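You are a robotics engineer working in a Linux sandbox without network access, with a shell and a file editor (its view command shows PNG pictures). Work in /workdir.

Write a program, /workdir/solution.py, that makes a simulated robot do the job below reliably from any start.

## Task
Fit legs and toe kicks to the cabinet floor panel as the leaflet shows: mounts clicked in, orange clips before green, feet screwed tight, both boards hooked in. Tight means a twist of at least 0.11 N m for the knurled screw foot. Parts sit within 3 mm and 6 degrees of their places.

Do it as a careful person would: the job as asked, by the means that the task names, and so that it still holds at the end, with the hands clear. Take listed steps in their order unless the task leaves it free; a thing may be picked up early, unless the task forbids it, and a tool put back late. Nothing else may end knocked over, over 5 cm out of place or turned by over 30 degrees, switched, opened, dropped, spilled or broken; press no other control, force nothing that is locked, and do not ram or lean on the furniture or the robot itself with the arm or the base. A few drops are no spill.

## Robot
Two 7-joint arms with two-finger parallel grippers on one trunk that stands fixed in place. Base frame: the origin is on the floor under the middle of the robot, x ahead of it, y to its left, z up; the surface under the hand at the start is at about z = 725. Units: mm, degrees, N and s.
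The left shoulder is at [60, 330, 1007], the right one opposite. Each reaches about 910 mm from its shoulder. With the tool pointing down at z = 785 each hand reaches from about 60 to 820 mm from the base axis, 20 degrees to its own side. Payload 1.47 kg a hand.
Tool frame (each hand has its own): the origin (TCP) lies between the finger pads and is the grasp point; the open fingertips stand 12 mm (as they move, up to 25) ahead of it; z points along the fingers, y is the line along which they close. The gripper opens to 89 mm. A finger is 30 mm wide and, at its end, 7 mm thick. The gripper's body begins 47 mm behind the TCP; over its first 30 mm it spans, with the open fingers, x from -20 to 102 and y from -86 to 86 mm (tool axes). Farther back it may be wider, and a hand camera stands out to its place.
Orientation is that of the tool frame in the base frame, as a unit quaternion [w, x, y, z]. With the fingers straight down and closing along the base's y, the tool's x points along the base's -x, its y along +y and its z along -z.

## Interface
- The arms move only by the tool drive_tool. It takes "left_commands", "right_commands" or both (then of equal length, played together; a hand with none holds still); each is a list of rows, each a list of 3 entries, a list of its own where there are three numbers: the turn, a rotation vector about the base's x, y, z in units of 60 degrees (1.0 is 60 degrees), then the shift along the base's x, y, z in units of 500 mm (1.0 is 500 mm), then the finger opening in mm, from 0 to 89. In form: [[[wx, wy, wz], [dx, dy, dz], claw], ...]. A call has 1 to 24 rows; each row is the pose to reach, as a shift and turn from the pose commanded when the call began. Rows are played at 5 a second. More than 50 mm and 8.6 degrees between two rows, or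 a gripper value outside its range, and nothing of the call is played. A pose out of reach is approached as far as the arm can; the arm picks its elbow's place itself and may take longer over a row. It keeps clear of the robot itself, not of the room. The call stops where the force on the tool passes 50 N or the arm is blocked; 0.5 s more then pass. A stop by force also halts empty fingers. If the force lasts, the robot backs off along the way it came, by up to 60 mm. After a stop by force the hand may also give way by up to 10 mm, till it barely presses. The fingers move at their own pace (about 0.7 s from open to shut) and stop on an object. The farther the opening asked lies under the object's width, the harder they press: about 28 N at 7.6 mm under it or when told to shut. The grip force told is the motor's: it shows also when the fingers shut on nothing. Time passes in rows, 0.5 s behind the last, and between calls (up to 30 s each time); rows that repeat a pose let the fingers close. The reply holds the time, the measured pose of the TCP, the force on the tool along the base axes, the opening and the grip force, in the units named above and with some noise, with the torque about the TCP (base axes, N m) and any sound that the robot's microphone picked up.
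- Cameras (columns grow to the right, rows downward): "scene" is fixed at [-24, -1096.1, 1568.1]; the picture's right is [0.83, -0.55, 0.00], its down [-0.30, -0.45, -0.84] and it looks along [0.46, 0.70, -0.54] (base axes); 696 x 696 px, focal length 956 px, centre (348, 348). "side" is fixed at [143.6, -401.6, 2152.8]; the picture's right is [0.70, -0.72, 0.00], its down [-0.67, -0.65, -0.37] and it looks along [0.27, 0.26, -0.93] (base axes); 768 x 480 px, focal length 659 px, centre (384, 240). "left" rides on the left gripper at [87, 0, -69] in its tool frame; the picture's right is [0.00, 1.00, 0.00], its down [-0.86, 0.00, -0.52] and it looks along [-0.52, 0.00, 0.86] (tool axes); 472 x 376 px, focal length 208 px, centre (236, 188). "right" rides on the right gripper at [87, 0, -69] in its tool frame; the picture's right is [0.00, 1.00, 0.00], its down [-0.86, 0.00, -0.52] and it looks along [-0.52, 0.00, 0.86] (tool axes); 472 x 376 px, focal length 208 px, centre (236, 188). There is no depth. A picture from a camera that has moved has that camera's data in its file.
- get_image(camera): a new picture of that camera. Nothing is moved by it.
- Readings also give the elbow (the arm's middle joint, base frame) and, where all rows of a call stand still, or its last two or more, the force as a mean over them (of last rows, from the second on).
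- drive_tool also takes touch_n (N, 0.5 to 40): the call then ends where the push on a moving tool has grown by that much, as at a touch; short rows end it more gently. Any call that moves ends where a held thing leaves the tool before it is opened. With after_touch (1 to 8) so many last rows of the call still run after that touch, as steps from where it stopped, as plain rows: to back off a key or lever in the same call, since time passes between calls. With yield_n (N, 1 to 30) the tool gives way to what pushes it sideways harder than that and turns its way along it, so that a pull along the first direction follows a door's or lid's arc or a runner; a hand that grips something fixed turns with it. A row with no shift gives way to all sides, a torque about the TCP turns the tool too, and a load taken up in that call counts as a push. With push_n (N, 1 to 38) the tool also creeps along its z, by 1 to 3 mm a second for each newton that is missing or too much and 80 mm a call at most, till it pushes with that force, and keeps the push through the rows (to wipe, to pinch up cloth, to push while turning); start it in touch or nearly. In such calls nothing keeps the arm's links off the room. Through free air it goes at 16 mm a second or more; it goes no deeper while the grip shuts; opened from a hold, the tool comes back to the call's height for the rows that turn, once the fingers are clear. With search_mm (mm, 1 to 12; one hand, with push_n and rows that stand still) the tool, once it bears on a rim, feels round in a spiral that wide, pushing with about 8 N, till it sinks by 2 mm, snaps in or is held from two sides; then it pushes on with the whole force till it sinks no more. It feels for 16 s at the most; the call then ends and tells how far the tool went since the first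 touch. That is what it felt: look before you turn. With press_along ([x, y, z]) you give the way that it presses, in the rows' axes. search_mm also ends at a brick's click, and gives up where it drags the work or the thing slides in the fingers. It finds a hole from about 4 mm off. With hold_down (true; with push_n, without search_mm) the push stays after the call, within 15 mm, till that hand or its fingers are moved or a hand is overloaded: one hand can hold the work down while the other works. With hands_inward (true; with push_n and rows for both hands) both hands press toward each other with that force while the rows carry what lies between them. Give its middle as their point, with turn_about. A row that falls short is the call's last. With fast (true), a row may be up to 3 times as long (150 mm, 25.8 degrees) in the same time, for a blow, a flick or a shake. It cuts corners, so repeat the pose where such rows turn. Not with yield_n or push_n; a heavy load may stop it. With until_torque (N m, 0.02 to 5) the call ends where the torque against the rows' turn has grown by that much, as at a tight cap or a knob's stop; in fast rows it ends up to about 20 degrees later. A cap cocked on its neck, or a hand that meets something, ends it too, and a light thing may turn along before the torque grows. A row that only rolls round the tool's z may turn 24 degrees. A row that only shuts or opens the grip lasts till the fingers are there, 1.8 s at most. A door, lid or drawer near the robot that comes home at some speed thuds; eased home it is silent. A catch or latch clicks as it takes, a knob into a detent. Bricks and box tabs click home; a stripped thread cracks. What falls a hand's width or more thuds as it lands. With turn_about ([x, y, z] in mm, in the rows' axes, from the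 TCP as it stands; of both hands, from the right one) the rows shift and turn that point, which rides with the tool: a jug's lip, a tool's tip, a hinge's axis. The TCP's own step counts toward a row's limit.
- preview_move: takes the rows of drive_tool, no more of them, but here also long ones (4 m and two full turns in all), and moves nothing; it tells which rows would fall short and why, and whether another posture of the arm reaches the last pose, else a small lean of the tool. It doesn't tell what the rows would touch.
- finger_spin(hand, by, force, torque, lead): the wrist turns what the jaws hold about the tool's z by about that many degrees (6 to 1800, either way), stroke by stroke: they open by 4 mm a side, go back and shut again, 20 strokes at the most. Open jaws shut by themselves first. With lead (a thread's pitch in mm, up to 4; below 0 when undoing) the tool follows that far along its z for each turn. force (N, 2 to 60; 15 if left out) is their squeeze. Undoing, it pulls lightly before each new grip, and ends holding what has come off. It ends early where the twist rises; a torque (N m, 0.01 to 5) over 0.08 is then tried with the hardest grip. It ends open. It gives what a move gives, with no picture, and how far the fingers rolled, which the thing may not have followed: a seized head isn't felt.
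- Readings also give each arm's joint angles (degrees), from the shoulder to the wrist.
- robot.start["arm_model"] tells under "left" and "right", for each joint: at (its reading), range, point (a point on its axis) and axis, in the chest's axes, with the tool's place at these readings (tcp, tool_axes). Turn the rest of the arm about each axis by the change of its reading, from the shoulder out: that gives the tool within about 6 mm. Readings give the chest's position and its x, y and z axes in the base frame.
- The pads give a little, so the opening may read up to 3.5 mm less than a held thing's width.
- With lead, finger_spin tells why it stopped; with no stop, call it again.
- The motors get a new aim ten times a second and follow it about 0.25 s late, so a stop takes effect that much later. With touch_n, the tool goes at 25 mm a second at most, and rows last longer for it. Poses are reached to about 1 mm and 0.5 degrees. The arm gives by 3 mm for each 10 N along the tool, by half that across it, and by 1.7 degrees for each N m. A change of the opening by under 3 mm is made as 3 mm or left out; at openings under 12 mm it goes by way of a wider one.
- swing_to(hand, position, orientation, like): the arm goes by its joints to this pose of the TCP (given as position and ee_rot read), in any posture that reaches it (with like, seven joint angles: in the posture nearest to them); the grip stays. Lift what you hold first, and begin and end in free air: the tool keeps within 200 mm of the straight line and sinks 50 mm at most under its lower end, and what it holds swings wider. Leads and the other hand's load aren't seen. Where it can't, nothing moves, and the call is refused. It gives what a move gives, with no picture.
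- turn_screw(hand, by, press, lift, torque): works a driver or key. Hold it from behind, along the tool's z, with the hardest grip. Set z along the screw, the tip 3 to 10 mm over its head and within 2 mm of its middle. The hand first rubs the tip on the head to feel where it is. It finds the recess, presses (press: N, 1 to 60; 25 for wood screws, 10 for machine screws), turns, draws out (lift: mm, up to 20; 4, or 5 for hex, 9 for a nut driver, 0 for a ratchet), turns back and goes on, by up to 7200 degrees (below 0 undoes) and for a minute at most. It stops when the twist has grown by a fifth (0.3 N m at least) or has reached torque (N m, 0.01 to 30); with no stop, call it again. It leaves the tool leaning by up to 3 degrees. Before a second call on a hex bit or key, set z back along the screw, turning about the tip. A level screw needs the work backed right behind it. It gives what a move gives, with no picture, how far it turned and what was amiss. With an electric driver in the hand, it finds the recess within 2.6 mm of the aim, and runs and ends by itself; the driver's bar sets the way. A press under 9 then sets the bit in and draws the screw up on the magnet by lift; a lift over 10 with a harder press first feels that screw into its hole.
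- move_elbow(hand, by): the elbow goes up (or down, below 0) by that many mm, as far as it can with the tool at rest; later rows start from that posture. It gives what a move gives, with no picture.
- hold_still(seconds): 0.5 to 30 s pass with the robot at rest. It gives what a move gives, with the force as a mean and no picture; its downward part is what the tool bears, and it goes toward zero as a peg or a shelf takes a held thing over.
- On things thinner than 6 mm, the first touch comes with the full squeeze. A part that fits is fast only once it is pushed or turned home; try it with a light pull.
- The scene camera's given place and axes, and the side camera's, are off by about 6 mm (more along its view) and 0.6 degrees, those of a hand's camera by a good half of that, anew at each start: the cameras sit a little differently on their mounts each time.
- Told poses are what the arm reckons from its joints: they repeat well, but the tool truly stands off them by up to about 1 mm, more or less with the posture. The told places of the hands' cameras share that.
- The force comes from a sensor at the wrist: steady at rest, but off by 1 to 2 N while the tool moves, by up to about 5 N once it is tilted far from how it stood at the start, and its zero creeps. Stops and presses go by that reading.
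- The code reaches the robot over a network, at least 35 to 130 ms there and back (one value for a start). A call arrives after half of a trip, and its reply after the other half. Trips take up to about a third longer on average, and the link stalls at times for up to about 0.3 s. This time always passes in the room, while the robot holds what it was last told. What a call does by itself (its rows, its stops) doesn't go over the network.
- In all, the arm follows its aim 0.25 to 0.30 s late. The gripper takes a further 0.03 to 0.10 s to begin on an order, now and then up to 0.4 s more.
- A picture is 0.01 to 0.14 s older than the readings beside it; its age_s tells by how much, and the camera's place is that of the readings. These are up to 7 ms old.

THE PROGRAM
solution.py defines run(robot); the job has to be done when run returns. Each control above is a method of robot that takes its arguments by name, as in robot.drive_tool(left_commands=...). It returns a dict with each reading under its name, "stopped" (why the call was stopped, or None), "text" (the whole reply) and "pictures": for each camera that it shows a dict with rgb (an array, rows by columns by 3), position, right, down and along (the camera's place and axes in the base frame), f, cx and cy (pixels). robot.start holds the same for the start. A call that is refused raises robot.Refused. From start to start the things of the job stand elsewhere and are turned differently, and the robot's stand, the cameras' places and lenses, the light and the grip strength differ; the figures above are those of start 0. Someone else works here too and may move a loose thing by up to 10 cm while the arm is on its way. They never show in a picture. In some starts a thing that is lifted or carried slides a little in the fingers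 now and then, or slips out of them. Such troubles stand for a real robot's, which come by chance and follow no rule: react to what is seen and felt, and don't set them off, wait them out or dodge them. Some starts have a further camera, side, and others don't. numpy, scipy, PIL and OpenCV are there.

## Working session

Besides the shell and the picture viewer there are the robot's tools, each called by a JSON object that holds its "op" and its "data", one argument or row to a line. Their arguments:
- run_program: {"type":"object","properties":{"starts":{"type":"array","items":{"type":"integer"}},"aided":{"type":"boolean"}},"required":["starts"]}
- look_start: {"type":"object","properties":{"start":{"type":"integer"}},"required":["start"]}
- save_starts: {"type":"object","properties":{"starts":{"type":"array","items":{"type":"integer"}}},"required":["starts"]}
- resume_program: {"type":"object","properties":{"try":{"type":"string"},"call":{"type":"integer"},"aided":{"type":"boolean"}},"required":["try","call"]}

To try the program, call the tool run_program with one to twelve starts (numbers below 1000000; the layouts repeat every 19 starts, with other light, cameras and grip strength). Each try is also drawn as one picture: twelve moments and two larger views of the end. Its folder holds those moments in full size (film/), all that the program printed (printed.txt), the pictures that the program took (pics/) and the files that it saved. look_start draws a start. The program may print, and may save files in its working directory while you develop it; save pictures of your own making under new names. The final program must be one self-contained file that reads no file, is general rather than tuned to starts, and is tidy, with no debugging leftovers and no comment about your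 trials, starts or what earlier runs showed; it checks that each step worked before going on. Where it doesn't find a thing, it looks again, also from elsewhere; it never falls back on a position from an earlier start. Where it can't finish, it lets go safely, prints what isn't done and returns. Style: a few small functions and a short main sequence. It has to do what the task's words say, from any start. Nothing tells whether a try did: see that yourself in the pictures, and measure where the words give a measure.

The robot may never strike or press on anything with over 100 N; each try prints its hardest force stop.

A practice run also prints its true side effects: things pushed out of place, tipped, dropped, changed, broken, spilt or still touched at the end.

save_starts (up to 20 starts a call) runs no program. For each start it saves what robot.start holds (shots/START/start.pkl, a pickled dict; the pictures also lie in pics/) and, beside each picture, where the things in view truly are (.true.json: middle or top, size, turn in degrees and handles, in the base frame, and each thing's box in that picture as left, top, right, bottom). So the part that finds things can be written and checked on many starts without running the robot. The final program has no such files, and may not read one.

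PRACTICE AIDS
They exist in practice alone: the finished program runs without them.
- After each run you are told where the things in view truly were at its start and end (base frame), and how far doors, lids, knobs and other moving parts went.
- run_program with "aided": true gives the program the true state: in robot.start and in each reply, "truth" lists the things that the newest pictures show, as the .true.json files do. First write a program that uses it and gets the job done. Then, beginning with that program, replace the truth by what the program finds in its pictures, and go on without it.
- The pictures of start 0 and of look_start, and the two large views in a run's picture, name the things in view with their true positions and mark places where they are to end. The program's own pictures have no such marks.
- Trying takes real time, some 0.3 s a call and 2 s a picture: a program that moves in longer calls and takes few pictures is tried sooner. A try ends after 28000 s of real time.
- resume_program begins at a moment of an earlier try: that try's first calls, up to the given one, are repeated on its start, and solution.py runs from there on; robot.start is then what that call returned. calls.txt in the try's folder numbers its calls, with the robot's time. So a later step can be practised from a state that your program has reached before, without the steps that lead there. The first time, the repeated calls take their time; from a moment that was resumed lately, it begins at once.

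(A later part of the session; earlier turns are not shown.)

View /tmp/a.jpg

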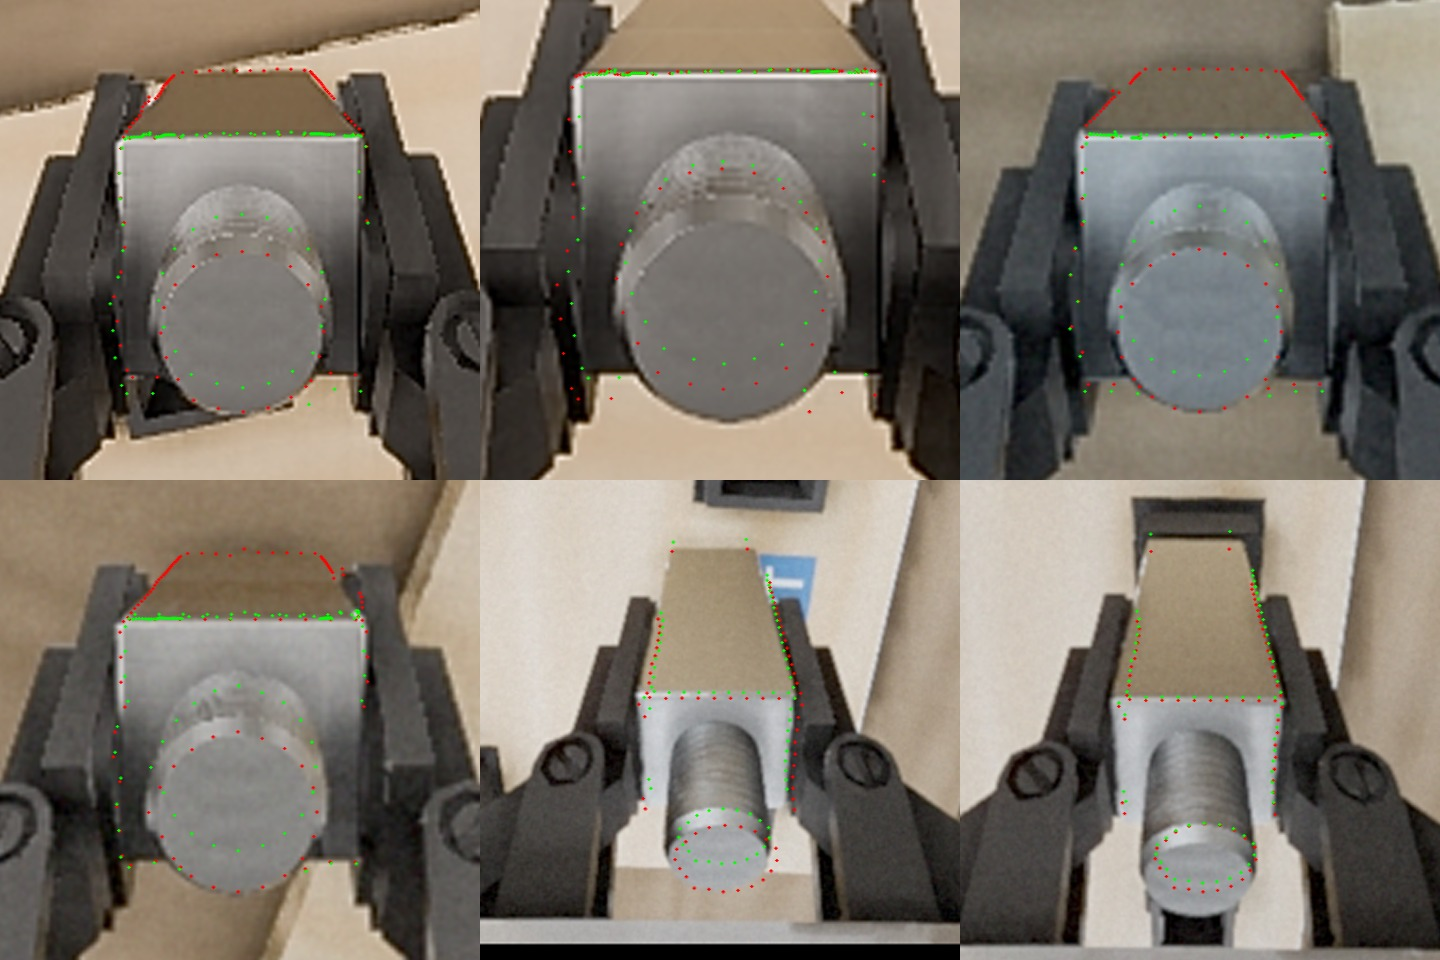

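```bash
cd /workdir; ls; wc -l src/*; cat src/a_geometry.py src/b_shapes.py
```

```text
build.py
cal0.pkl
cal1.pkl
cals.pkl
dev.py
e1.py
e2.py
e3.py
e4.py
e5.py
e6.py
e7.py
ed.py
fitx.py
lay.py
lg.sh
m1.py
m2.py
m3.py
m4.py
m5.py
mk.sh
mock.py
mot.py
p1.py
p2.py
pics
res.py
runs
s1.py
shots
solution.py
src
src_019
src_020
start0
t1.py
t10.py
t11.py
t12.py
t13.py
t14.py
t15.py
t16.py
t17.py
t18.py
t2.py
t3.py
t4.py
t5.py
t6.py
t7.py
t8.py
t9.py
tools.py
v1.py
v2.py
x1.py
x2.py
  143 src/a_geometry.py
  138 src/b_shapes.py
  100 src/c_view.py
  174 src/d_find.py
  143 src/e_hand.py
  181 src/f_bench.py
  241 src/g_plan.py
  368 src/h_act.py
   77 src/z_debug.py
 1565 total
"""Fits mounts, legs, clips, feet and toe kicks to the cabinet floor panel. Units: mm, degrees, N."""
import contextlib
import itertools
from dataclasses import dataclass
from functools import cache

import cv2
import numpy as np
from numpy.linalg import inv, norm
from scipy.spatial.transform import Rotation

TABLE = 725
WRIST = 247  # from the TCP back to the wrist's bend
OPEN = 88


class Mishap(Exception):
    """A step went wrong, or something is not where it was seen."""


# ---------------------------------------------------------------- poses (4 x 4 matrices)

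def rigid(shift=(0, 0, 0), turn=(0, 0, 0)):
    pose = np.eye(4)
    pose[:3, :3], pose[:3, 3] = cv2.Rodrigues(np.radians(np.array(turn, float)))[0], shift
    return pose


def at(x=0, y=0, z=0, yaw=0):
    return rigid((x, y, z), (0, 0, yaw))


def tool(yaw, tilt):
    """A hand that points down, with its camera toward yaw and its fingers swung that way by tilt."""
    return at(yaw=yaw) @ rigid(turn=(0, -tilt, 0)) @ np.diag([1, -1, -1, 1])


def raised(pose, height):
    return at(z=height) @ pose


def apply(pose, points):
    """The points as moved by a pose, or by each of a stack of poses."""
    if pose.ndim > 2:
        return points @ pose[:, :3, :3].transpose(0, 2, 1) + pose[:, None, :3, 3]
    return points @ pose[:3, :3].T + pose[:3, 3]


def carried(pose, edges):
    """Like apply(), for rows of a point and a tangent."""
    return np.c_[apply(pose, edges[:, :3]), edges[:, 3:] @ pose[:3, :3].T]


def turn_of(pose):
    return Rotation.from_matrix(pose[:3, :3]).as_rotvec(degrees=True)


def heading(vector):
    return np.degrees(np.arctan2(vector[1], vector[0]))


def lean(pose):
    return np.degrees(np.arccos(np.clip(pose[2, 2], -1, 1)))


def apart(a, b):
    return norm(a[:2, 3] - b[:2, 3])


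def part_way(start, goal, share):
    """The pose that lies that share of the way from start to goal."""
    step = inv(start) @ goal
    return start @ rigid(share * step[:3, 3], share * turn_of(step))


# ---------------------------------------------------------------- shapes

def box(x, y, z):
    """A solid row: middle, half size, 0. Each argument is a width about zero or a (low, high) pair."""
    low, high = np.array([(-s / 2, s / 2) if np.isscalar(s) else sorted(s) for s in (x, y, z)]).T
    return [[*(low + high) / 2, *(high - low) / 2, 0]]


def drum(radius, z, x=0, y=0):
    """A solid row like that of box(), for an upright cylinder."""
    return [[x, y, np.mean(z), radius, radius, (z[1] - z[0]) / 2, 1]]


def ring(outer, inner, z):
    return [row for s in (-.5, .5) for row in
            box((s * inner, s * outer), outer, z) + box(inner, (s * inner, s * outer), z)]


class Shape:
    """Boxes and drums in one piece, with points (and tangents) along its edges. It looks the same every period degrees."""

    def __init__(self, solids, spacing=3., period=360):
        self.solids, self.period = np.array(solids, float), period
        self.middles, self.halves, self.round = self.solids[:, :3], self.solids[:, 3:6], self.solids[:, 6] > 0
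        self.low, self.high = (self.middles - self.halves).min(0), (self.middles + self.halves).max(0)
        self.edges = np.vstack([self.solid_edges(row, spacing) for row in self.solids])

    def solid_edges(self, row, spacing):
        middle, half, rows = row[:3], row[3:6], []
        if row[6]:
            a = np.linspace(0, 2 * np.pi, int(2 * np.pi * half[0] / spacing) + 4, endpoint=False)
            out, tangent = np.c_[np.cos(a), np.sin(a), 0 * a], np.c_[-np.sin(a), np.cos(a), 0 * a]
            rows = [np.c_[middle + out * half[0] + [0, 0, s * half[2]], tangent, out] for s in (-1, 1)]
        else:
            for axis, s, t in itertools.product(range(3), (-1, 1), (-1, 1)):
                tangent, u, v = np.roll(np.eye(3), -axis, 0)
                count = int(round(2 * half[axis] / spacing))
                steps = ((np.arange(count) + .5) / max(count, 1) * 2 - 1)[:, None]
                rows.append(np.c_[middle + (s * u + t * v + steps * tangent) * half, np.tile([*tangent, *u], (count, 1))])
        rows = np.vstack(rows)
        u, v = rows[:, 6:] * .1, np.cross(rows[:, 3:6], rows[:, 6:]) * .1
        filled = sum(self.contains(rows[:, :3] + s * u + t * v) for s in (-1, 1) for t in (-1, 1))
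        return rows[filled == 1, :6]

    @cache
    def skin(self, spacing):
        """Points all over the faces."""
        points = []
        for middle, half, is_drum in zip(self.middles, self.halves, self.round):
            grid = np.stack(np.meshgrid(*[np.linspace(-1, 1, int(2 * h / spacing) + 2) for h in half]), -1).reshape(-1, 3)
            grid = grid[np.abs(grid).max(1) == 1]
            if is_drum:
                grid[:, :2] /= np.maximum(norm(grid[:, :2], axis=1), 1)[:, None]
            points.append(middle + half * grid)
        return np.vstack(points)

    def contains(self, points):
        d = np.abs(points[:, None] - self.middles) / self.halves
        return ((d.max(2) < 1) & ~(self.round & (np.hypot(d[..., 0], d[..., 1]) > 1))).any(1)

    def hides(self, eye, points):
        """Which points lie behind this body for the eye; both in the body's frame."""
        start, ray = (eye - self.middles) / (self.halves - .2), (points - eye)[:, None] / (self.halves - .2) + 1e-9
        near, far = -start / ray - 1 / np.abs(ray), -start / ray + 1 / np.abs(ray)
        a, b = (ray[..., :2] ** 2).sum(2), (ray * start)[..., :2].sum(2)
        root = np.sqrt(np.maximum(b * b - a * ((start[:, :2] ** 2).sum(1) - 1), 0))
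        near[:, self.round, 0], far[:, self.round, 0] = ((-b - root) / a)[:, self.round], ((root - b) / a)[:, self.round]
        return (np.maximum(near.max(2), 0) < np.minimum(far.min(2), 1)).any(1)


def panel_solids():
    solids = box(260, 300, (0, 12))
    for y in ((-150, -115.3), (-64.7, 64.7), (115.3, 150)):
        solids += box(260, y, (12, 18))
    for x, y in itertools.product(((-130, -95.3), (-44.7, 44.7), (95.3, 130)), ((-115.3, -64.7), (64.7, 115.3))):
        solids += box(x, y, (12, 18))
    return solids + box((-96.7, -73), 89.6, (18, 18.2))


def board_solids(length, pins):
    return box(length, 12, (0, 100)) + [row for x in pins for row in
                                        box((x - 9, x + 9), (6, 22), (58, 72)) + drum(3, (27.5, 58), x, 16)]


def finger_reach(opening):
    """How far the fingertips stand ahead of the TCP."""
    return -29.9 + np.sqrt(55 ** 2 - (opening / 2 - 9) ** 2)


@cache
def gripper(opening):
    tip, gap = finger_reach(opening), opening / 2
    solids = box(44, 100, (-77, -47)) + box(80, 124, (-150, -70))
    for s in (-1, 1):
        for width, thickness, z in (30, 8, (tip - 18, tip)), (30, 14, (tip - 38, tip - 18)), \
                                   (32, 28, (tip - 52, tip - 36)), (36, 42, (-100, tip - 50)):
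            solids += box(width, (s * gap, s * (gap + thickness)), z)
    return Shape(solids, 1000)


@cache
def hand_skin(opening):
    """Points all over the gripper, its camera and the wrist."""
    rest = (box((78, 118), 36, (-100, -55)) + box((40, 100), 30, (-130, -90)) + box((-62, -35), 44, (-118, -72))
            + drum(52, (-290, -150)))
    return np.r_[gripper(opening).skin(10), Shape(rest, 1000).skin(14)]


CLIP = Shape(ring(40, 30.6, (0, 14)) + box((20, 32.35), 24.4, (0, 14)) + box((39.65, 44.6), 24.4, (0, 14))
             + box((32.35, 39.65), (5.2, 12.2), (0, 14)) + box((32.35, 39.65), (-12.2, -5.2), (0, 14)), 2.5)
KINDS = {  # shape and colour
    'long board': (Shape(board_solids(296, (-90, 90)), 5), 'white'),
    'short board': (Shape(board_solids(243, (-76.5, 63.5)), 5), 'white'),
    'leg': (Shape(box(30, 30, (0, 75)) + drum(7.8, (75, 94.4)), period=90), 'white'),
    'mount': (Shape(box(50, 50, (0, 6)) + box(40, 40, (6, 8)) + ring(40, 30.8, (8, 30)), period=90), 'black'),
    'foot': (Shape(drum(14.2, (0, 23.5)) + drum(23.5, (23.5, 37)), period=0), 'black'),
    'orange clip': (CLIP, 'orange'),
    'green clip': (CLIP, 'green'),
    'panel': (Shape(panel_solids(), 8), 'wood'),
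    'stand': (Shape(box(80, (6.5, 27.5), (0, 20)) + box(80, (-27.5, -6.5), (0, 20)), 4, period=180), 'wood'),
    'leaflet': (Shape(box((0, .5), 428, (0, 320)), 20), 'white'),
    'next bay': (Shape(box(600, (0, 150), (0, 75)), 1000), None),
}


@dataclass(eq=False)
class Body:
    """A thing and where it is. The kind of a gripper is its opening."""
    kind: object
    pose: np.ndarray

    @property
    def shape(self):
        return KINDS[self.kind][0] if self.kind in KINDS else gripper(self.kind)

    @property
    def middle(self):
        return apply(self.pose, (self.shape.low + self.shape.high) / 2)

    @property
    def edges(self):
        return carried(self.pose, self.shape.edges)

    @property
    def astray(self):
        """Whether a loose part leans, or lies on something."""
        return lean(self.pose) > 1 or self.pose[2, 3] > TABLE + 8

    def skin(self, spacing):
        return apply(self.pose, self.shape.skin(spacing))

    def hides(self, eye, points):
        rays, back = points - eye, inv(self.pose)
        near = norm(np.cross(rays, self.middle - eye), axis=1) < norm(rays, axis=1) * norm(self.shape.high - self.shape.low) / 2
        if near.any():
            near[near] = self.shape.hides(apply(back, eye), apply(back, points[near]))
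        return near


class Relief:
    """The height of these bodies over a millimetre grid, each widened by a margin."""

    def __init__(self, bodies, margin):
        points, self.heights = np.vstack([body.skin(2) for body in bodies]), np.full((1100, 1700), TABLE, 'f4')
        np.maximum.at(self.heights.ravel(), self.cells(points), points[:, 2].astype('f4'))
        self.heights = cv2.dilate(self.heights, cv2.getStructuringElement(cv2.MORPH_ELLIPSE, (2 * margin + 1,) * 2))
        self.margin = margin

    def cells(self, points):
        return np.clip(points[..., :2] + [-149.5, 850.5], 0, [1099, 1699]).astype(int) @ [1700, 1]

    def under(self, points, shifts=np.zeros(2)):
        """The heights under the points, for each of the shifts (x, y)."""
        return self.heights.take(self.cells(points) + shifts.round().astype(int)[..., None, :] @ [1700, 1], mode='clip')

    def clear(self, pose, points):
        """Whether the points can come straight down to that pose."""
        points = apply(pose, points)
        heights = self.under(points)
        return (points[:, 2] > heights + (self.margin - 2) * (heights > TABLE) - .01).all()


def without(bodies, *some):
    return [body for body in bodies if body not in some]


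# ---------------------------------------------------------------- the leaflet's steps

@dataclass(eq=False)
class Slot:
    """Where a part goes on the panel, and the heights over that seat at which it meets the rims that take it."""
    kind: str
    seat: np.ndarray
    rims: tuple
    host: str


CORNERS = [(70, -90), (-70, -90), (70, 90), (-70, 90)]
SLOTS = [*(Slot('mount', at(x, y, 12), (6,), 'panel') for x, y in CORNERS),
         *(Slot('leg', at(x, y, 20), (22,), 'mount') for x, y in CORNERS),
         *(Slot('orange clip', at(-70, y, 42, 180), (53,), 'leg') for y in (90, -90)),
         Slot('green clip', at(70, -90, 42, -90), (53,), 'leg'), Slot('green clip', at(-70, -90, 56, -90), (39,), 'leg'),
         *(Slot('foot', at(x, -y, 107), (8,), 'leg') for x, y in CORNERS),
         Slot('long board', at(-122, 0, 18, -90), (10.5,), 'orange clip'),
         Slot('short board', at(7.2, -142, 18), (24.5, 10.5), 'green clip')]
THREAD, PITCH, TIGHT = 12, 2, .17  # of a foot: its way down, its way for each turn, and the twist aimed at (N m)
```

```bash
cd /workdir; cat src/c_view.py src/d_find.py
```

```text
# ---------------------------------------------------------------- seeing

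class View:
    """A picture, the pose of its camera, and the bodies known to stand in it."""

    def __init__(self, picture, screens):
        self.light = (picture['rgb'].astype('f4') / 255) ** 2.2 + .002
        self.grey = np.full(3, np.median(self.light[..., 1]))
        self.focal, self.centre = picture['f'], np.array([picture['cx'], picture['cy']]) - .5
        self.camera, self.screens = at(*picture['position']), screens
        self.camera[:3, :3] = Rotation.from_matrix(np.transpose([picture[k] for k in ('right', 'down', 'along')])).as_matrix()

    def pixels(self, points):
        """Of points in the camera's frame."""
        return self.focal * points[..., :2] / np.maximum(points[..., 2:], 1) + self.centre

    def sample(self, pixels):
        return np.maximum(cv2.remap(self.light, pixels.astype('f4'), None, cv2.INTER_CUBIC, borderMode=cv2.BORDER_REPLICATE), .002)

    def light_at(self, points):
        return self.sample(self.pixels(apply(inv(self.camera), points)))

    def shows(self, colour, light):
        red, green, blue = np.moveaxis(np.log(light / self.grey), -1, 0)
        plain = np.maximum(np.abs(red - blue), np.abs(red - green))
        return {'black': (plain < .4) & (green < -.3), 'white': (plain < .25) & (green > 0),
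                'orange': (red - green > .6) & (red - blue > 1.3), 'green': (green - red > .3) & (green - blue > .2),
                'wood': (red - blue > .2) & (green > .3)}[colour]

    def sees(self, points, bodies=()):
        pixels = self.pixels(apply(inv(self.camera), points))
        seen = (np.abs(pixels - self.centre) < self.centre - 3).all(1)
        for body in [*self.screens, *bodies]:
            seen[seen] = ~body.hides(self.camera[:3, 3], points[seen])
        return seen

    def profiles(self, edges, relative, radius):
        """For edges at a pose in the camera's frame: their pixels, their normals, and at half-pixel steps along
        each normal the contrast of the picture's edges, and how far beside that step they lie."""
        pixels = self.pixels(apply(relative, edges[:, :3]))
        along = self.pixels(apply(relative, edges[:, :3] + .1 * edges[:, 3:])) - pixels
        along /= norm(along, axis=1)[:, None] + 1e-9
        normals, steps = along[:, ::-1] * [1, -1], np.arange(-radius - 1, radius + 1.1, .5)
        light = sum(self.sample((pixels + k * along)[:, None] + steps[:, None] * normals[:, None]) for k in (-1, 0, 1)) / 3
        contrast = 100 * norm(light[:, 2:] - light[:, :-2], axis=2) / light.mean((1, 2))[:, None] ** .7
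        left, middle, right = contrast[:, :-2], contrast[:, 1:-1], contrast[:, 2:]
        beside = (left - right) / np.minimum(4 * (left + right - 2 * middle), -1e-6)
        return pixels, normals, middle * (middle >= left) * (middle > right), beside

    def match(self, edges, relative, radius):
        """The picture's nearest strong edge across each model edge: normal, offset along it, and whether one is there."""
        pixels, normals, peaks, beside = self.profiles(edges, relative, radius)
        steps = np.arange(-radius, radius + .1, .5)
        peaks = peaks * np.exp(-(steps / radius) ** 2)
        best = np.arange(len(edges)), peaks.argmax(1)
        return normals, (pixels * normals).sum(1) + steps[best[1]] + beside[best], peaks[best] > 6


def adjust(sightings, relative, spread, radii):
    """The parameters x, near zero within their spread, that lay each (view, edges) at relative(x, view) on its picture."""
    spread = np.array(spread, float)
    free, x = np.diag(spread)[spread > 0], np.zeros(len(spread))
    for radius in radii:
        matches = [view.match(edges, relative(x, view), radius) for view, edges in sightings]

        def misses(x):
            return np.concatenate([((view.pixels(apply(relative(x, view), edges[:, :3])) * normals).sum(1) - offsets)[found]
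                                   for (view, edges), (normals, offsets, found) in zip(sightings, matches)])
        miss, step = misses(x), np.zeros(len(free))
        slopes = np.transpose([(misses(x + 1e-4 * axis) - miss) / 1e-4 for axis in free])
        for _ in range(5):
            weighted = slopes.T / (1 + ((miss + slopes @ step) / max(.3, radius / 4)) ** 2)
            step = -np.linalg.solve(weighted @ slopes + np.eye(len(free)), weighted @ miss + x[spread > 0] / spread[spread > 0])
        x = x + step @ free
    return x


def grain(light):
    """The direction of a picture's edges (doubled angle), each counting up to one."""
    gx, gy = (cv2.Sobel(light ** .3, -1, k, 1 - k, scale=5) for k in (1, 0))
    xx, yy, xy = (cv2.transform(product, np.ones((1, 3))) for product in (gx * gx, gy * gy, gx * gy))
    return np.dstack([xx - yy, 2 * xy]) / (xx + yy + 1)[..., None]


def grain_of(tangents):
    """What grain() gives for edges that run that way."""
    return np.stack([tangents[..., 1] ** 2 - tangents[..., 0] ** 2, -2 * tangents[..., 0] * tangents[..., 1]], -1)


def plan_view(views, bodies, colour, grid):
    """What the views agree on over a level grid of points: the grain, and that colour."""
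    total, count, coarse = 0, .5, grid[::4, ::4]
    for view in views:
        seen = view.sees(coarse.reshape(-1, 3), bodies).reshape(coarse.shape[:2]).astype('f4')
        seen = cv2.resize(cv2.erode(seen, np.ones((2, 2))), grid.shape[1::-1])[..., None]
        light = view.light_at(grid)
        total, count = total + seen * np.dstack([grain(light), view.shows(colour, light)]), count + seen
    return cv2.GaussianBlur(total / count, (0, 0), .7)


# ---------------------------------------------------------------- finding things

def rim(body):
    """The edges by which a body is known from above."""
    edges = body.edges
    if body.kind == 'leaflet':
        return edges[body.shape.edges[:, 0] < .1]
    return edges[(edges[:, 2] - edges[:, 2].min() > .7 * np.ptp(edges[:, 2])) & (np.abs(edges[:, 5]) < .5)]


def face(body):
    """Points of a body that show its colour from above."""
    if body.kind == 'leaflet':
        return apply(body.pose, body.shape.edges[:, :3] * [0, .98, 1])
    points = body.skin(3)
    points = points[points[:, 2] > np.percentile(points[:, 2], 97) - 1]
    return points[::1 + len(points) // 300]


def sightings(edges, views, bodies):
    found = [(view, edges[view.sees(edges[:, :3], bodies)]) for view in views]
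    return [(view, seen) for view, seen in found if len(seen) > 8]


def offset(edges, views, bodies, frame, spread, radii):
    """The shift and turn that lays these edges on the pictures; spread is the doubt about them in that frame."""
    def moved(x):
        return frame @ rigid(x[:3], x[3:]) @ inv(frame)
    seen = sightings(edges, views, bodies)
    return moved(adjust(seen, lambda x, view: inv(view.camera) @ moved(x), spread, radii)) if seen else np.eye(4)


def refined(body, views, bodies, radii=(4, 3, 2, 2)):
    """A copy of a resting body, moved to where the pictures show it."""
    spread = 5, 5, 2 * ('board' in body.kind and len(views) > 1), 0, 0, 5
    return Body(body.kind, offset(rim(body), views, [*bodies, body], at(*body.middle), spread, radii) @ body.pose)


def levelled(view, shift, point):
    """That shift, carried on along the line of sight till the point is back at its height."""
    ray = apply(shift, point) - view.camera[:3, 3]
    return at(*ray * (point - apply(shift, point))[2] / ray[2]) @ shift


def hits(view, edges):
    """Which of these edges the picture shows right there."""
    normals, places, found = view.match(edges, inv(view.camera), 2)
    return found & (np.abs((view.pixels(apply(inv(view.camera), edges[:, :3])) * normals).sum(1) - places) < .9)


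def evidence(body, views, bodies):
    """How well the pictures bear out a body's rim, along and across, and its colour: 0 to 1, or nan if too little shows."""
    edges, points, shown, along, tints = rim(body), face(body), [], [], []
    for view, seen in sightings(edges, views, [*bodies, body]):
        shown += list(hits(view, seen))
        along += list(np.abs(seen[:, 3:] @ edges[0, 3:]) > .7)
        tints += list(view.shows(KINDS[body.kind][1], view.light_at(points[None]))[0, view.sees(points, bodies)])
    shown, along = np.array(shown, bool), np.array(along, bool)
    if len(shown) < .3 * len(edges) or min(sum(along), sum(~along)) < 6:
        return np.full(3, np.nan)
    return np.array([*(sum(shown[way]) / (3 + sum(way)) for way in (along, ~along)), 2 * sum(tints) / (1 + len(tints))])


def traced(edges, view):
    """Those of these edges that the picture shows, laid exactly on it."""
    edges = carried(inv(view.camera), edges)
    normals, places, found = view.match(edges, np.eye(4), 2)
    edges[:, :2] += normals * ((places - (view.pixels(edges[:, :3]) * normals).sum(1)) * edges[:, 2] / view.focal)[:, None]
    return carried(view.camera, edges[found])


def slide(view, edges, frame, depth):
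    """How a held part with these edges has slid down, by up to depth, and turned about y of that frame."""
    radius = norm(edges[:, :3] - frame[:3, 3], axis=1).max()
    x, z, turn = np.mgrid[-4:5:2, -int(depth):3, -25:26].reshape(3, -1) * [[1], [1], [50 / radius]]
    moves = np.tile(np.eye(4), (len(x), 1, 1))
    moves[:, :3, :3], moves[:, 0, 3], moves[:, 2, 3] = Rotation.from_euler('y', turn[:, None], degrees=True).as_matrix(), x, z
    likely = np.abs(x) < 1 + np.abs(turn) / 3
    moves, odds = frame @ moves[likely] @ inv(frame), (1 - np.abs(turn) / 150 - .07 * (np.hypot(z, turn) > 0))[likely]
    pixels, ahead = (view.pixels(apply(inv(view.camera) @ moves, edges[:, :3] + k * edges[:, 3:])) for k in (0, 1))
    seen = cv2.remap(cv2.GaussianBlur(grain(view.light), (0, 0), .7), pixels.astype('f4'), None, cv2.INTER_LINEAR)
    scores = (seen * grain_of((ahead - pixels) / norm(ahead - pixels, axis=2, keepdims=True))).sum(2).mean(1)
    log('slide', six(inv(frame) @ moves[np.argmax(scores * odds)] @ frame)[[0, 2, 4]], scores[np.argmax(scores * odds)].round(2), scores[odds.argmax()].round(2), '!!' * int(odds.argmax() != np.argmax(scores * odds)))  #dbg
    return moves[np.argmax(scores * odds)]


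def candidates(model, views, bodies, centre, reach, count, yaws=None):
    """Copies of a body that rests over the origin, moved to where its rim and colour suit the pictures best."""
    edges, tinted = rim(model), face(model)
    points = np.r_[edges[:, :3], tinted]
    radius, (heights, level) = norm(points[:, :2], axis=1).max(), np.unique(points[:, 2].round(), return_inverse=True)
    pitch = 2 if radius < 100 else 4
    pad = int(radius / pitch) + 2
    xs, ys = np.meshgrid(*[centre[k] + pitch * np.arange(-(reach[k] // pitch) - pad, reach[k] // pitch + pad + 1.) for k in (0, 1)])
    tall = [body for body in bodies if 'board' in body.kind]
    field = np.dstack([plan_view(views, tall, KINDS[model.kind][1], np.dstack([xs, ys, 0 * xs + z])) for z in heights])
    best, turn = -1, 0
    for yaw in np.arange(*(yaws or (0, model.shape.period + .1)), np.degrees(1.5 * pitch / radius)):
        column, row = (apply(at(yaw=yaw), points)[:, :2] / pitch + pad).round().astype(int).T
        grains = grain_of(apply(at(yaw=yaw), edges[:, 3:]))
        template = np.zeros((2 * pad + 1, 2 * pad + 1, len(heights), 3), 'f4')
        np.add.at(template, (row, column, level), np.r_[np.c_[grains, np.zeros(len(edges))] / len(edges),
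                                                        np.tile([0, 0, .4 / len(tinted)], (len(tinted), 1))])
        score = cv2.matchTemplate(field, template.reshape(*template.shape[:2], -1), cv2.TM_CCORR)
        best, turn = np.maximum(best, score), np.where(score > best, yaw, turn)
    for body in bodies:
        cells = ((body.skin(2)[:, 1::-1] - [ys[pad, 0], xs[0, pad]]) / pitch).round().astype(int)
        best[tuple(cells[((cells >= 0) & (cells < best.shape)).all(1)].T)] = -1
    for _ in range(count):
        row, column = np.unravel_index(best.argmax(), best.shape)
        cv2.circle(best, (int(column), int(row)), 20 // pitch, -1, -1)
        for flip in {0, 180 * (model.shape.period == 360 and not yaws)}:
            yield Body(model.kind, at(xs[0, column + pad], ys[row + pad, 0], 0, turn[row, column] + flip) @ model.pose)


def overlap(a, b):
    return b.shape.contains(apply(inv(b.pose), np.r_[a.skin(8), [a.middle]])).any() or norm(a.middle - b.middle) < 25


def find(model, count, views, bodies, centre, reach, yaws=None, least=.45):
    """Up to count bodies like the model, within reach (x, y) of that centre and clear of the known bodies."""
    trials = [refined(body, views, bodies) for body in candidates(model, views, bodies, centre, reach, count + 4, yaws)]
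    found, scores = [], np.nan_to_num([evidence(body, views, bodies).min() for body in trials])
    log('find', model.kind, [(round(scores[i], 2), *trials[i].pose[:2, 3].round()) for i in np.argsort(-scores)[:count + 2]])  #dbg
    for index in np.argsort(-scores):
        if scores[index] > least and not any(overlap(trials[index], other) for other in [*bodies, *found]):
            found.append(trials[index])
    return found[:count]


def attitudes(kind):
    """Poses at all the leans and turns in which a dropped part can come to rest."""
    shape = KINDS[kind][0]
    step = min(12, 700 / norm(shape.high - shape.low))
    for tilt in range(0, {'mount': 181, 'foot': 181, 'leg': 121}.get(kind, 1 if 'board' in kind else 91), 10):
        turns = np.arange(0, shape.period or 1, 15 if tilt % 180 else step)
        for turn, yaw in itertools.product(turns, np.arange(0, 360 if tilt % 180 else 1, step)):
            yield at(yaw=yaw) @ rigid(turn=(0, tilt, 0)) @ at(yaw=turn)


def stray_candidates(kind, views, bodies, centre, count):
    """The poses in which a part of this kind, lying anyhow near that centre, suits the pictures best."""
    shape, relief, pitch = KINDS[kind][0], Relief([body for body in bodies if body.kind != 'leaflet'], 2), 4
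    middle, low = (shape.low + shape.high) / 2, np.array([*centre - 240, TABLE])
    grid = low + pitch * np.mgrid[:121, :121, :45].transpose(3, 2, 1, 0)
    field = np.array([plan_view(views, bodies, KINDS[kind][1], level) for level in grid], 'f4') * [1, 1, .5]
    field *= (grid[..., 2] > Relief(bodies, 2).under(grid[0]) + 2)[..., None]
    places, found = grid[0, 40:81, 40:81].reshape(-1, 3), []
    edges, inner = (points[::1 + len(points) // 150] for points in (shape.edges, shape.skin(8)))
    for pose in attitudes(kind):
        pose = pose @ at(*-middle)
        shown = carried(pose, edges[~shape.hides(1000 * pose[2, :3], edges[:, :3])])
        points = apply(pose, inner) * [.85, .85, 1]
        heights = (relief.under(points, places[:, :2]) - points[:, 2]).max(1)
        spots = np.c_[places[:, :2], heights]
        cells = [((a / pitch).round() @ [1, 121, 121 ** 2]).astype(int) for a in (spots - low, shown[:, :3])]
        weights = np.c_[grain_of(shown[:, 3:]), np.ones(len(shown))].astype('f4') / len(shown)
        scores = field.reshape(-1, 3).take(cells[0][:, None] + cells[1], 0, mode='clip').reshape(len(spots), -1) @ weights.ravel()
        found.append((scores.max(), at(*spots[scores.argmax()]) @ pose))
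    chosen = []
    for _, pose in sorted(found, key=lambda entry: -entry[0]):
        if len(chosen) < count and all(norm((pose - other)[:3, 2:] * [50, 1]) > 14 for other in chosen):
            chosen.append(pose)
    return chosen


def settled(body, views, bodies):
    """A copy of a body, shifted and turned every way to suit the pictures, and how well they bear it out."""
    for radii in (6, 5, 4), (3, 3, 2, 2):
        body = Body(body.kind, offset(body.edges, views, [*bodies, body], at(*body.middle), (4, 4, 4, 9, 9, 9), radii) @ body.pose)
    shown = [hit for view, seen in sightings(body.edges, views, [*bodies, body]) for hit in hits(view, seen)]
    return body, sum(shown) / (len(shown) + 100)
```

```bash
cd /workdir; cat src/e_hand.py src/f_bench.py
```

```text
# ---------------------------------------------------------------- one arm

def paces(poses, step):
    """How many rows each pose lies from the one before it."""
    turns = Rotation.from_matrix((inv(poses[:-1]) @ poses[1:])[:, :3, :3]).magnitude()
    return np.maximum(norm(np.diff(poses[:, :3, 3], axis=0), axis=1) / step, np.degrees(turns) / 7.5)


class Hand:
    """An arm with its gripper and camera. Rows count from the pose last commanded, which is kept as aim."""

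    def __init__(self, robot, side):
        self.robot, self.side, self.reply = robot, side, robot.start
        self.shoulder = np.add(robot.start['chest position'], robot.start['arm_model'][side]['point'][1])
        self.aim, self.opening, self.parked, self.heard = self.pose, OPEN, False, ''
        self.held, self.marks = None, None  # a body in the tool's frame, and in its own frame the edges that show
        self.camera_error, self.cast = np.eye(4), np.ones(3)

    def read(self, name):
        return np.array(self.reply[f'{self.side}_{name}'])

    @property
    def pose(self):
        pose = at(*self.read('position'))
        pose[:3, :3] = Rotation.from_quat(np.roll(self.read('ee_rot'), -1)).as_matrix()
        return pose

    @property
    def skin(self):
        return hand_skin(int(self.read('opening')) if self.held else self.opening)

    def bearing(self, pose):
        """The direction from the shoulder to the wrist, and how far the hand is twisted from it."""
        direction = heading(apply(pose, np.array([0, 0, -WRIST])) - self.shoulder)
        return direction, (heading(pose[:3, 1]) - direction + 270) % 360 - 180

    def stretch(self, pose):
        """The distance that upper arm and forearm have to span."""
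        x, y, z = np.einsum('...i,...ij->j...', self.shoulder - pose[..., :3, 3], pose[..., :3, :3])
        return np.hypot(z + WRIST, np.hypot(x, y) - 76)

    def reaches(self, pose, limit=630):
        return 260 < self.stretch(pose) < limit and abs(self.bearing(pose)[1]) < 135

    def way(self, start, goal, shares):
        """The poses at these shares of the way. The wrist goes straight, and never twists through its stop."""
        spin = sum(self.bearing(goal)) - sum(self.bearing(start))
        first, last = start @ at(z=-WRIST), goal @ at(z=-WRIST)
        last[:3, :3] = at(yaw=-spin)[:3, :3] @ last[:3, :3]
        wrists = np.array([part_way(first, last, share) for share in shares])
        wrists[:, :3, :3] = [at(yaw=share * spin)[:3, :3] for share in shares] @ wrists[:, :3, :3]
        return wrists @ at(z=WRIST)

    def between(self, start, goal, step=42):
        count = int(10 * paces(self.way(start, goal, np.linspace(0, 1, 11)), step).max()) + 1
        return list(self.way(start, goal, np.arange(1, count + 1) / count))

    def rows(self, poses):
        rows, turn = [], np.zeros(3)
        for pose in poses:
            short = turn_of(pose @ inv(self.aim))
            turn = min(short, short * (1 - 360 / max(norm(short), 1)), key=lambda t: norm(t - turn) + (norm(short) < 1) * norm(t))
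            rows.append([list(turn / 60), list((pose - self.aim)[:3, 3] / 500), float(self.opening)])
        return {f'{self.side}_commands': rows}

    def can_follow(self, poses):
        return 'would fall short' not in self.robot.preview_move(**self.rows(poses))['text']

    def drive(self, poses, **options):
        """Plays the poses. Tells whether they ran to their end."""
        self.parked = False
        poses = poses if 'fast' in options else self.between(self.aim, poses[0]) + poses[1:]
        for first in range(0, len(poses), 24):
            self.reply = self.robot.drive_tool(**self.rows(poses[first:first + 24]), **options)
            self.aim = self.pose if self.reply['stopped'] or 'push_n' in options else poses[first:first + 24][-1]
            self.heard += self.reply.get('heard') or ''
            log_call(self, len(poses), options)  #dbg
            if self.held and self.read('opening') < 6:
                raise Mishap(f'a {self.held.kind} slipped out of the fingers')
            if self.reply['stopped']:
                return False
        return True

    def move(self, poses, **options):
        """Plays poses that lie in free air."""
        arrived, miss = self.drive(poses, **options), inv(self.aim) @ self.pose
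        off = max(norm(miss[:3, 3]), 1.5 * norm(turn_of(miss)))
        self.aim = part_way(self.aim, self.pose, .35 if off < 1.5 else 1)
        if not arrived or off > 15:
            raise Mishap(f'the {self.side} hand was held up')

    def follow(self, poses, step):
        """Moves along closely set poses, by that step for each row."""
        poses = np.r_[[self.aim], poses]
        rows = np.r_[0, paces(poses, step).cumsum()]
        places = np.interp(np.linspace(0, rows[-1], int(rows[-1]) + 2)[1:], rows, range(len(poses))).clip(0, len(poses) - 1.001)
        self.move([part_way(poses[int(place)], poses[int(place) + 1], place % 1) for place in places])

    def glide(self, goal, step=42):
        self.move(self.between(self.aim, goal, step))

    def lower(self, goal, force, step=5):
        """Goes slowly toward goal till it touches something. Tells how far above goal it ended."""
        self.drive(self.between(self.aim, goal, step), touch_n=force)
        return self.pose[2, 3] - goal[2, 3]

    def grip(self, opening):
        self.opening = opening
        self.drive([self.aim])

    def rest(self):
        self.reply = self.robot.hold_still(seconds=.5)

    def swing(self, pose, joints):
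        turn = np.roll(Rotation.from_matrix(pose[:3, :3]).as_quat(), 1)
        self.reply = self.robot.swing_to(hand=self.side, position=pose[:3, 3].tolist(), orientation=turn.tolist(), like=list(joints))
        self.aim = self.pose
        log_call(self, 0, 'swing')  #dbg

    def ease(self):
        """Lifts the hand a little by its joints, which ends any push that is left in the arm."""
        self.swing(raised(self.pose, 4), self.read('joint angles'))

    def park(self):
        home = at(450, 1.4 * self.shoulder[1], TABLE + 275) @ tool(0, 15)
        if self.aim[2, 3] < home[2, 3] - 30:
            self.glide(home)
        if not self.parked:
            self.swing(home, [0, 0, 0, 115, 0, 60, 0])
        self.parked = True

    def look(self):
        self.rest()
        view = View(self.robot.get_image(camera=self.side)['pictures'][self.side], [Body(int(self.read('opening')), self.pose)])
        view.hand = self
        return self.corrected(view, self.camera_error, self.cast)

    @staticmethod
    def corrected(view, camera_error, cast):
        view.camera, view.grey = view.camera @ camera_error, view.grey * cast
        return view


# ---------------------------------------------------------------- the bench

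class Bench:
    """Both hands, and all that is known to stand on the bench."""

    def __init__(self, robot):
        self.robot, self.hands = robot, [Hand(robot, 'left'), Hand(robot, 'right')]
        self.active, self.panel, self.fixtures, self.loose = self.hands[0], None, [], []
        self.filled = {}  # for each filled slot, its part's pose on the panel

    @property
    def work(self):
        return [self.panel, *(Body(slot.kind, self.panel.pose @ pose) for slot, pose in self.filled.items())]

    @property
    def bodies(self):
        return [*self.work, *self.fixtures, *self.loose]

    @property
    def ceiling(self):
        """The height above which only the leaflet is in the way."""
        return max(TABLE + 105, *(body.skin(50)[:, 2].max() for body in self.work + self.loose)) + 22

    def use(self, hand):
        self.active = hand
        for other in without(self.hands, hand):
            other.park()

    def missing(self, kind):
        wanted = [slot for slot in SLOTS if slot.kind == kind and slot not in self.filled]
        return len(wanted) - sum(body.kind == kind for body in self.loose)


def views_from(bench, hand, stations, height=TABLE + 255):
    """Pictures from high stations (x, y, yaw, tilt); one that is out of reach is drawn in toward the shoulder."""
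    bench.use(hand)
    views = []
    for x, y, yaw, tilt in stations:
        place = np.array([x, y, height], float)
        poses = [at(*place + share * (hand.shoulder - place)) @ tool(yaw, tilt) for share in np.arange(0, .4, .02)]
        for pose in list(filter(hand.reaches, poses))[:1]:
            hand.glide(pose)
            views.append(hand.look())
    return views


def find_panel(bench):
    views = []
    for x, y, tilt in (520, 130, 20), (620, 260, 30), (420, 260, 10):
        for hand, sign in zip(bench.hands, (1, -1)):
            views += views_from(bench, hand, [(x, sign * y, 0, tilt)])
        for panel in find(Body('panel', at(z=TABLE)), 1, views, [], (620, 0), (220, 350), (-40, 40), least=.15):
            return panel, views
    raise Mishap('the panel was not found')


def calibrate(bench, views):
    """Finds, from pictures of the bare panel, its place and how each hand's camera sits and tints."""
    panel, nudge = bench.panel, lambda x: rigid(x[:3], x[3:])

    def error(x, hand):
        return nudge(x[6 * bench.hands.index(hand):][:6])

    def moved(x):
        return panel.pose @ nudge(x[12:]) @ inv(panel.pose)
    x = adjust(sightings(rim(panel), views, [panel]), lambda x, view: inv(view.camera @ error(x, view.hand)) @ moved(x),
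               [4, 4, 4, .4, .4, .4] * 2 + [10, 10, 0, 0, 0, 3], (8, 8, 6, 4, 3, 2, 2))
    panel.pose = moved(x) @ panel.pose
    for hand in bench.hands:
        own, points = [view for view in views if view.hand is hand], face(panel)
        light = np.vstack([view.light_at(points[None])[0, view.sees(points)] for view in own])
        hand.camera_error, hand.cast = error(x, hand), np.median(light / light[:, 1:2], 0) / [1.2, 1, .78]
        for view in own:
            hand.corrected(view, hand.camera_error, hand.cast)
    log('calibrate', x.round(2), panel.pose[:3, 3].round(1), [hand.cast.round(2) for hand in bench.hands])  #dbg


def tour(bench, stations):
    """Pictures by each hand over its own half of the bench; the stations count from the panel, for the left half."""
    x0, y0 = bench.panel.pose[:2, 3]
    return [view for hand, sign in zip(bench.hands, (1, -1)) for view in
            views_from(bench, hand, [(x0 + x, y0 + sign * y, sign * yaw, tilt) for x, y, yaw, tilt in stations])]


TOURS = [[(-190, 400, 0, 15), (-60, 400, 0, 20), (70, 400, 0, 30), (70, 150, 0, 30), (-60, 150, 0, 20), (-190, 150, 0, 15)],
         [(-150, 480, 0, 15), (40, 480, 0, 35), (40, 290, 0, 35), (-150, 290, 0, 15), (-150, 40, 0, 15), (40, 40, 0, 35)],
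         [(-120, 330, 90, 10), (30, 330, 70, 20), (30, 220, -70, 20), (-120, 220, -90, 10)]]


def find_parts(bench, views):
    centre = bench.panel.pose[:2, 3] + [50, -20]
    for kind in KINDS:
        if bench.missing(kind):
            bench.loose += find(Body(kind, at(z=TABLE)), bench.missing(kind), views, bench.bodies, centre, (290, 530))


def find_fixtures(bench, views):
    x, y = bench.panel.pose[:2, 3]
    leaflet = next(candidates(Body('leaflet', rigid((0, 0, TABLE), (0, 30, 0))), views, [], (x + 230, y), (130, 200), 1, (-20, 20)))
    stands = find(Body('stand', at(z=TABLE)), 2, views, bench.bodies, (x, y), (150, 500), least=.55)
    stands += [Body('stand', raised(body.pose, TABLE - body.pose[2, 3])) for body in bench.loose if 'board' in body.kind]
    return [refined(leaflet, views, bench.loose), *stands, Body('next bay', at(x, y + 505, TABLE))]


def find_more(bench, views):
    """Takes further pictures while parts are missing."""
    for stations in TOURS[1:]:
        if any(map(bench.missing, KINDS)):
            views += tour(bench, stations)
            find_parts(bench, views)
    log_bench(bench)  #dbg


def survey(bench):
    """Finds the panel and everything round it."""
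    for hand in bench.hands:
        hand.park()
    bench.panel, views = find_panel(bench)
    views += tour(bench, [(-40, 20, 50, 20), (-60, 20, -120, 0)]) + tour(bench, TOURS[0])
    save(views, 'survey')  #dbg
    calibrate(bench, views)
    find_parts(bench, views)
    bench.fixtures = find_fixtures(bench, views)
    find_more(bench, views)


def views_of_place(bench, place):
    """Pictures from all round a place on the bench."""
    hand = min(bench.hands, key=lambda hand: norm(hand.shoulder[:2] - place))
    stations = [(place[0] + x, place[1] + y, 0, 25) for x, y in ((-150, -80), (-20, -80), (-80, 0), (-20, 80), (-150, 80))]
    return views_from(bench, hand, stations, bench.ceiling + 55)


def find_stray(bench, kind, place):
    """Looks for a part that has come down anyhow near this place. One that has dropped into a slot counts as fitted."""
    views, bodies = views_of_place(bench, place), bench.bodies
    seats = {slot: bench.panel.pose @ slot.seat for slot in SLOTS if slot.kind == kind and slot not in bench.filled}
    poses = [pose for pose in seats.values() if norm(pose[:2, 3] - place) < 100] + stray_candidates(kind, views, bodies, place, 30)
    part, score = max((settled(Body(kind, pose), views, bodies) for pose in poses), key=lambda entry: entry[1] + .03 * (lean(entry[0].pose) < 4))
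    save(views, 'stray', kind=kind, place=place, bodies=[(b.kind, b.pose) for b in bodies], found=part.pose)  #dbg
    log('STRAY', kind, place.round(), brief(part.pose), part.middle.round(), round(score, 2))  #dbg
    if score < .55:
        return
    if lean(part.pose) < 4:
        part.pose = at(*part.pose[:3, 3], heading(part.pose[:3, 0]))
        for slot, seat in seats.items():
            if kind != 'mount' and norm((part.pose - seat)[:3, 3]) < 3:
                bench.filled[slot] = slot.seat
                return
    bench.loose.append(part)


def find_panel_again(bench, views):
    near = candidates(Body('panel', at(z=TABLE)), views, [], bench.panel.pose[:2, 3], (120, 120), 1, (-45, 45))
    trials = [refined(panel, views, [], (8, 6, 4, 3, 2, 2)) for panel in (bench.panel, *near)]
    bench.panel.pose = max(trials, key=lambda panel: np.nansum(evidence(panel, views, [])[:2])).pose


def resurvey(bench):
    """Finds everything anew. A part that does not stand on the table is sought from where it was last seen outward."""
    views, before, fixtures = tour(bench, TOURS[0]), bench.loose, bench.fixtures
    find_panel_again(bench, views)
    bench.loose, bench.fixtures = [], []
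    find_parts(bench, views)
    bench.fixtures = find_fixtures(bench, views)
    bench.fixtures += [old for old in fixtures if not any(overlap(old, new) or new.kind == old.kind != 'stand' for new in bench.bodies)]
    save(views, 'resurveyall')  #dbg
    lost = [old for old in before if not any(new.kind == old.kind and apart(new.pose, old.pose) < 15 for new in bench.loose)]
    for old in lost:
        if bench.missing(old.kind):
            find_stray(bench, old.kind, old.middle[:2])
    find_more(bench, views)
    for old in lost:
        places = bench.panel.pose[:2, 3] + np.mgrid[-130:161:145, -435:436:145].reshape(2, -1).T
        for place in sorted(places, key=lambda place: norm(place - old.middle[:2])):
            if bench.missing(old.kind):
                find_stray(bench, old.kind, place)
    save_state(bench)  #dbg
    assert not any(map(bench.missing, KINDS)), 'LOST ' + str([k for k in KINDS if bench.missing(k)])  #dbg
```

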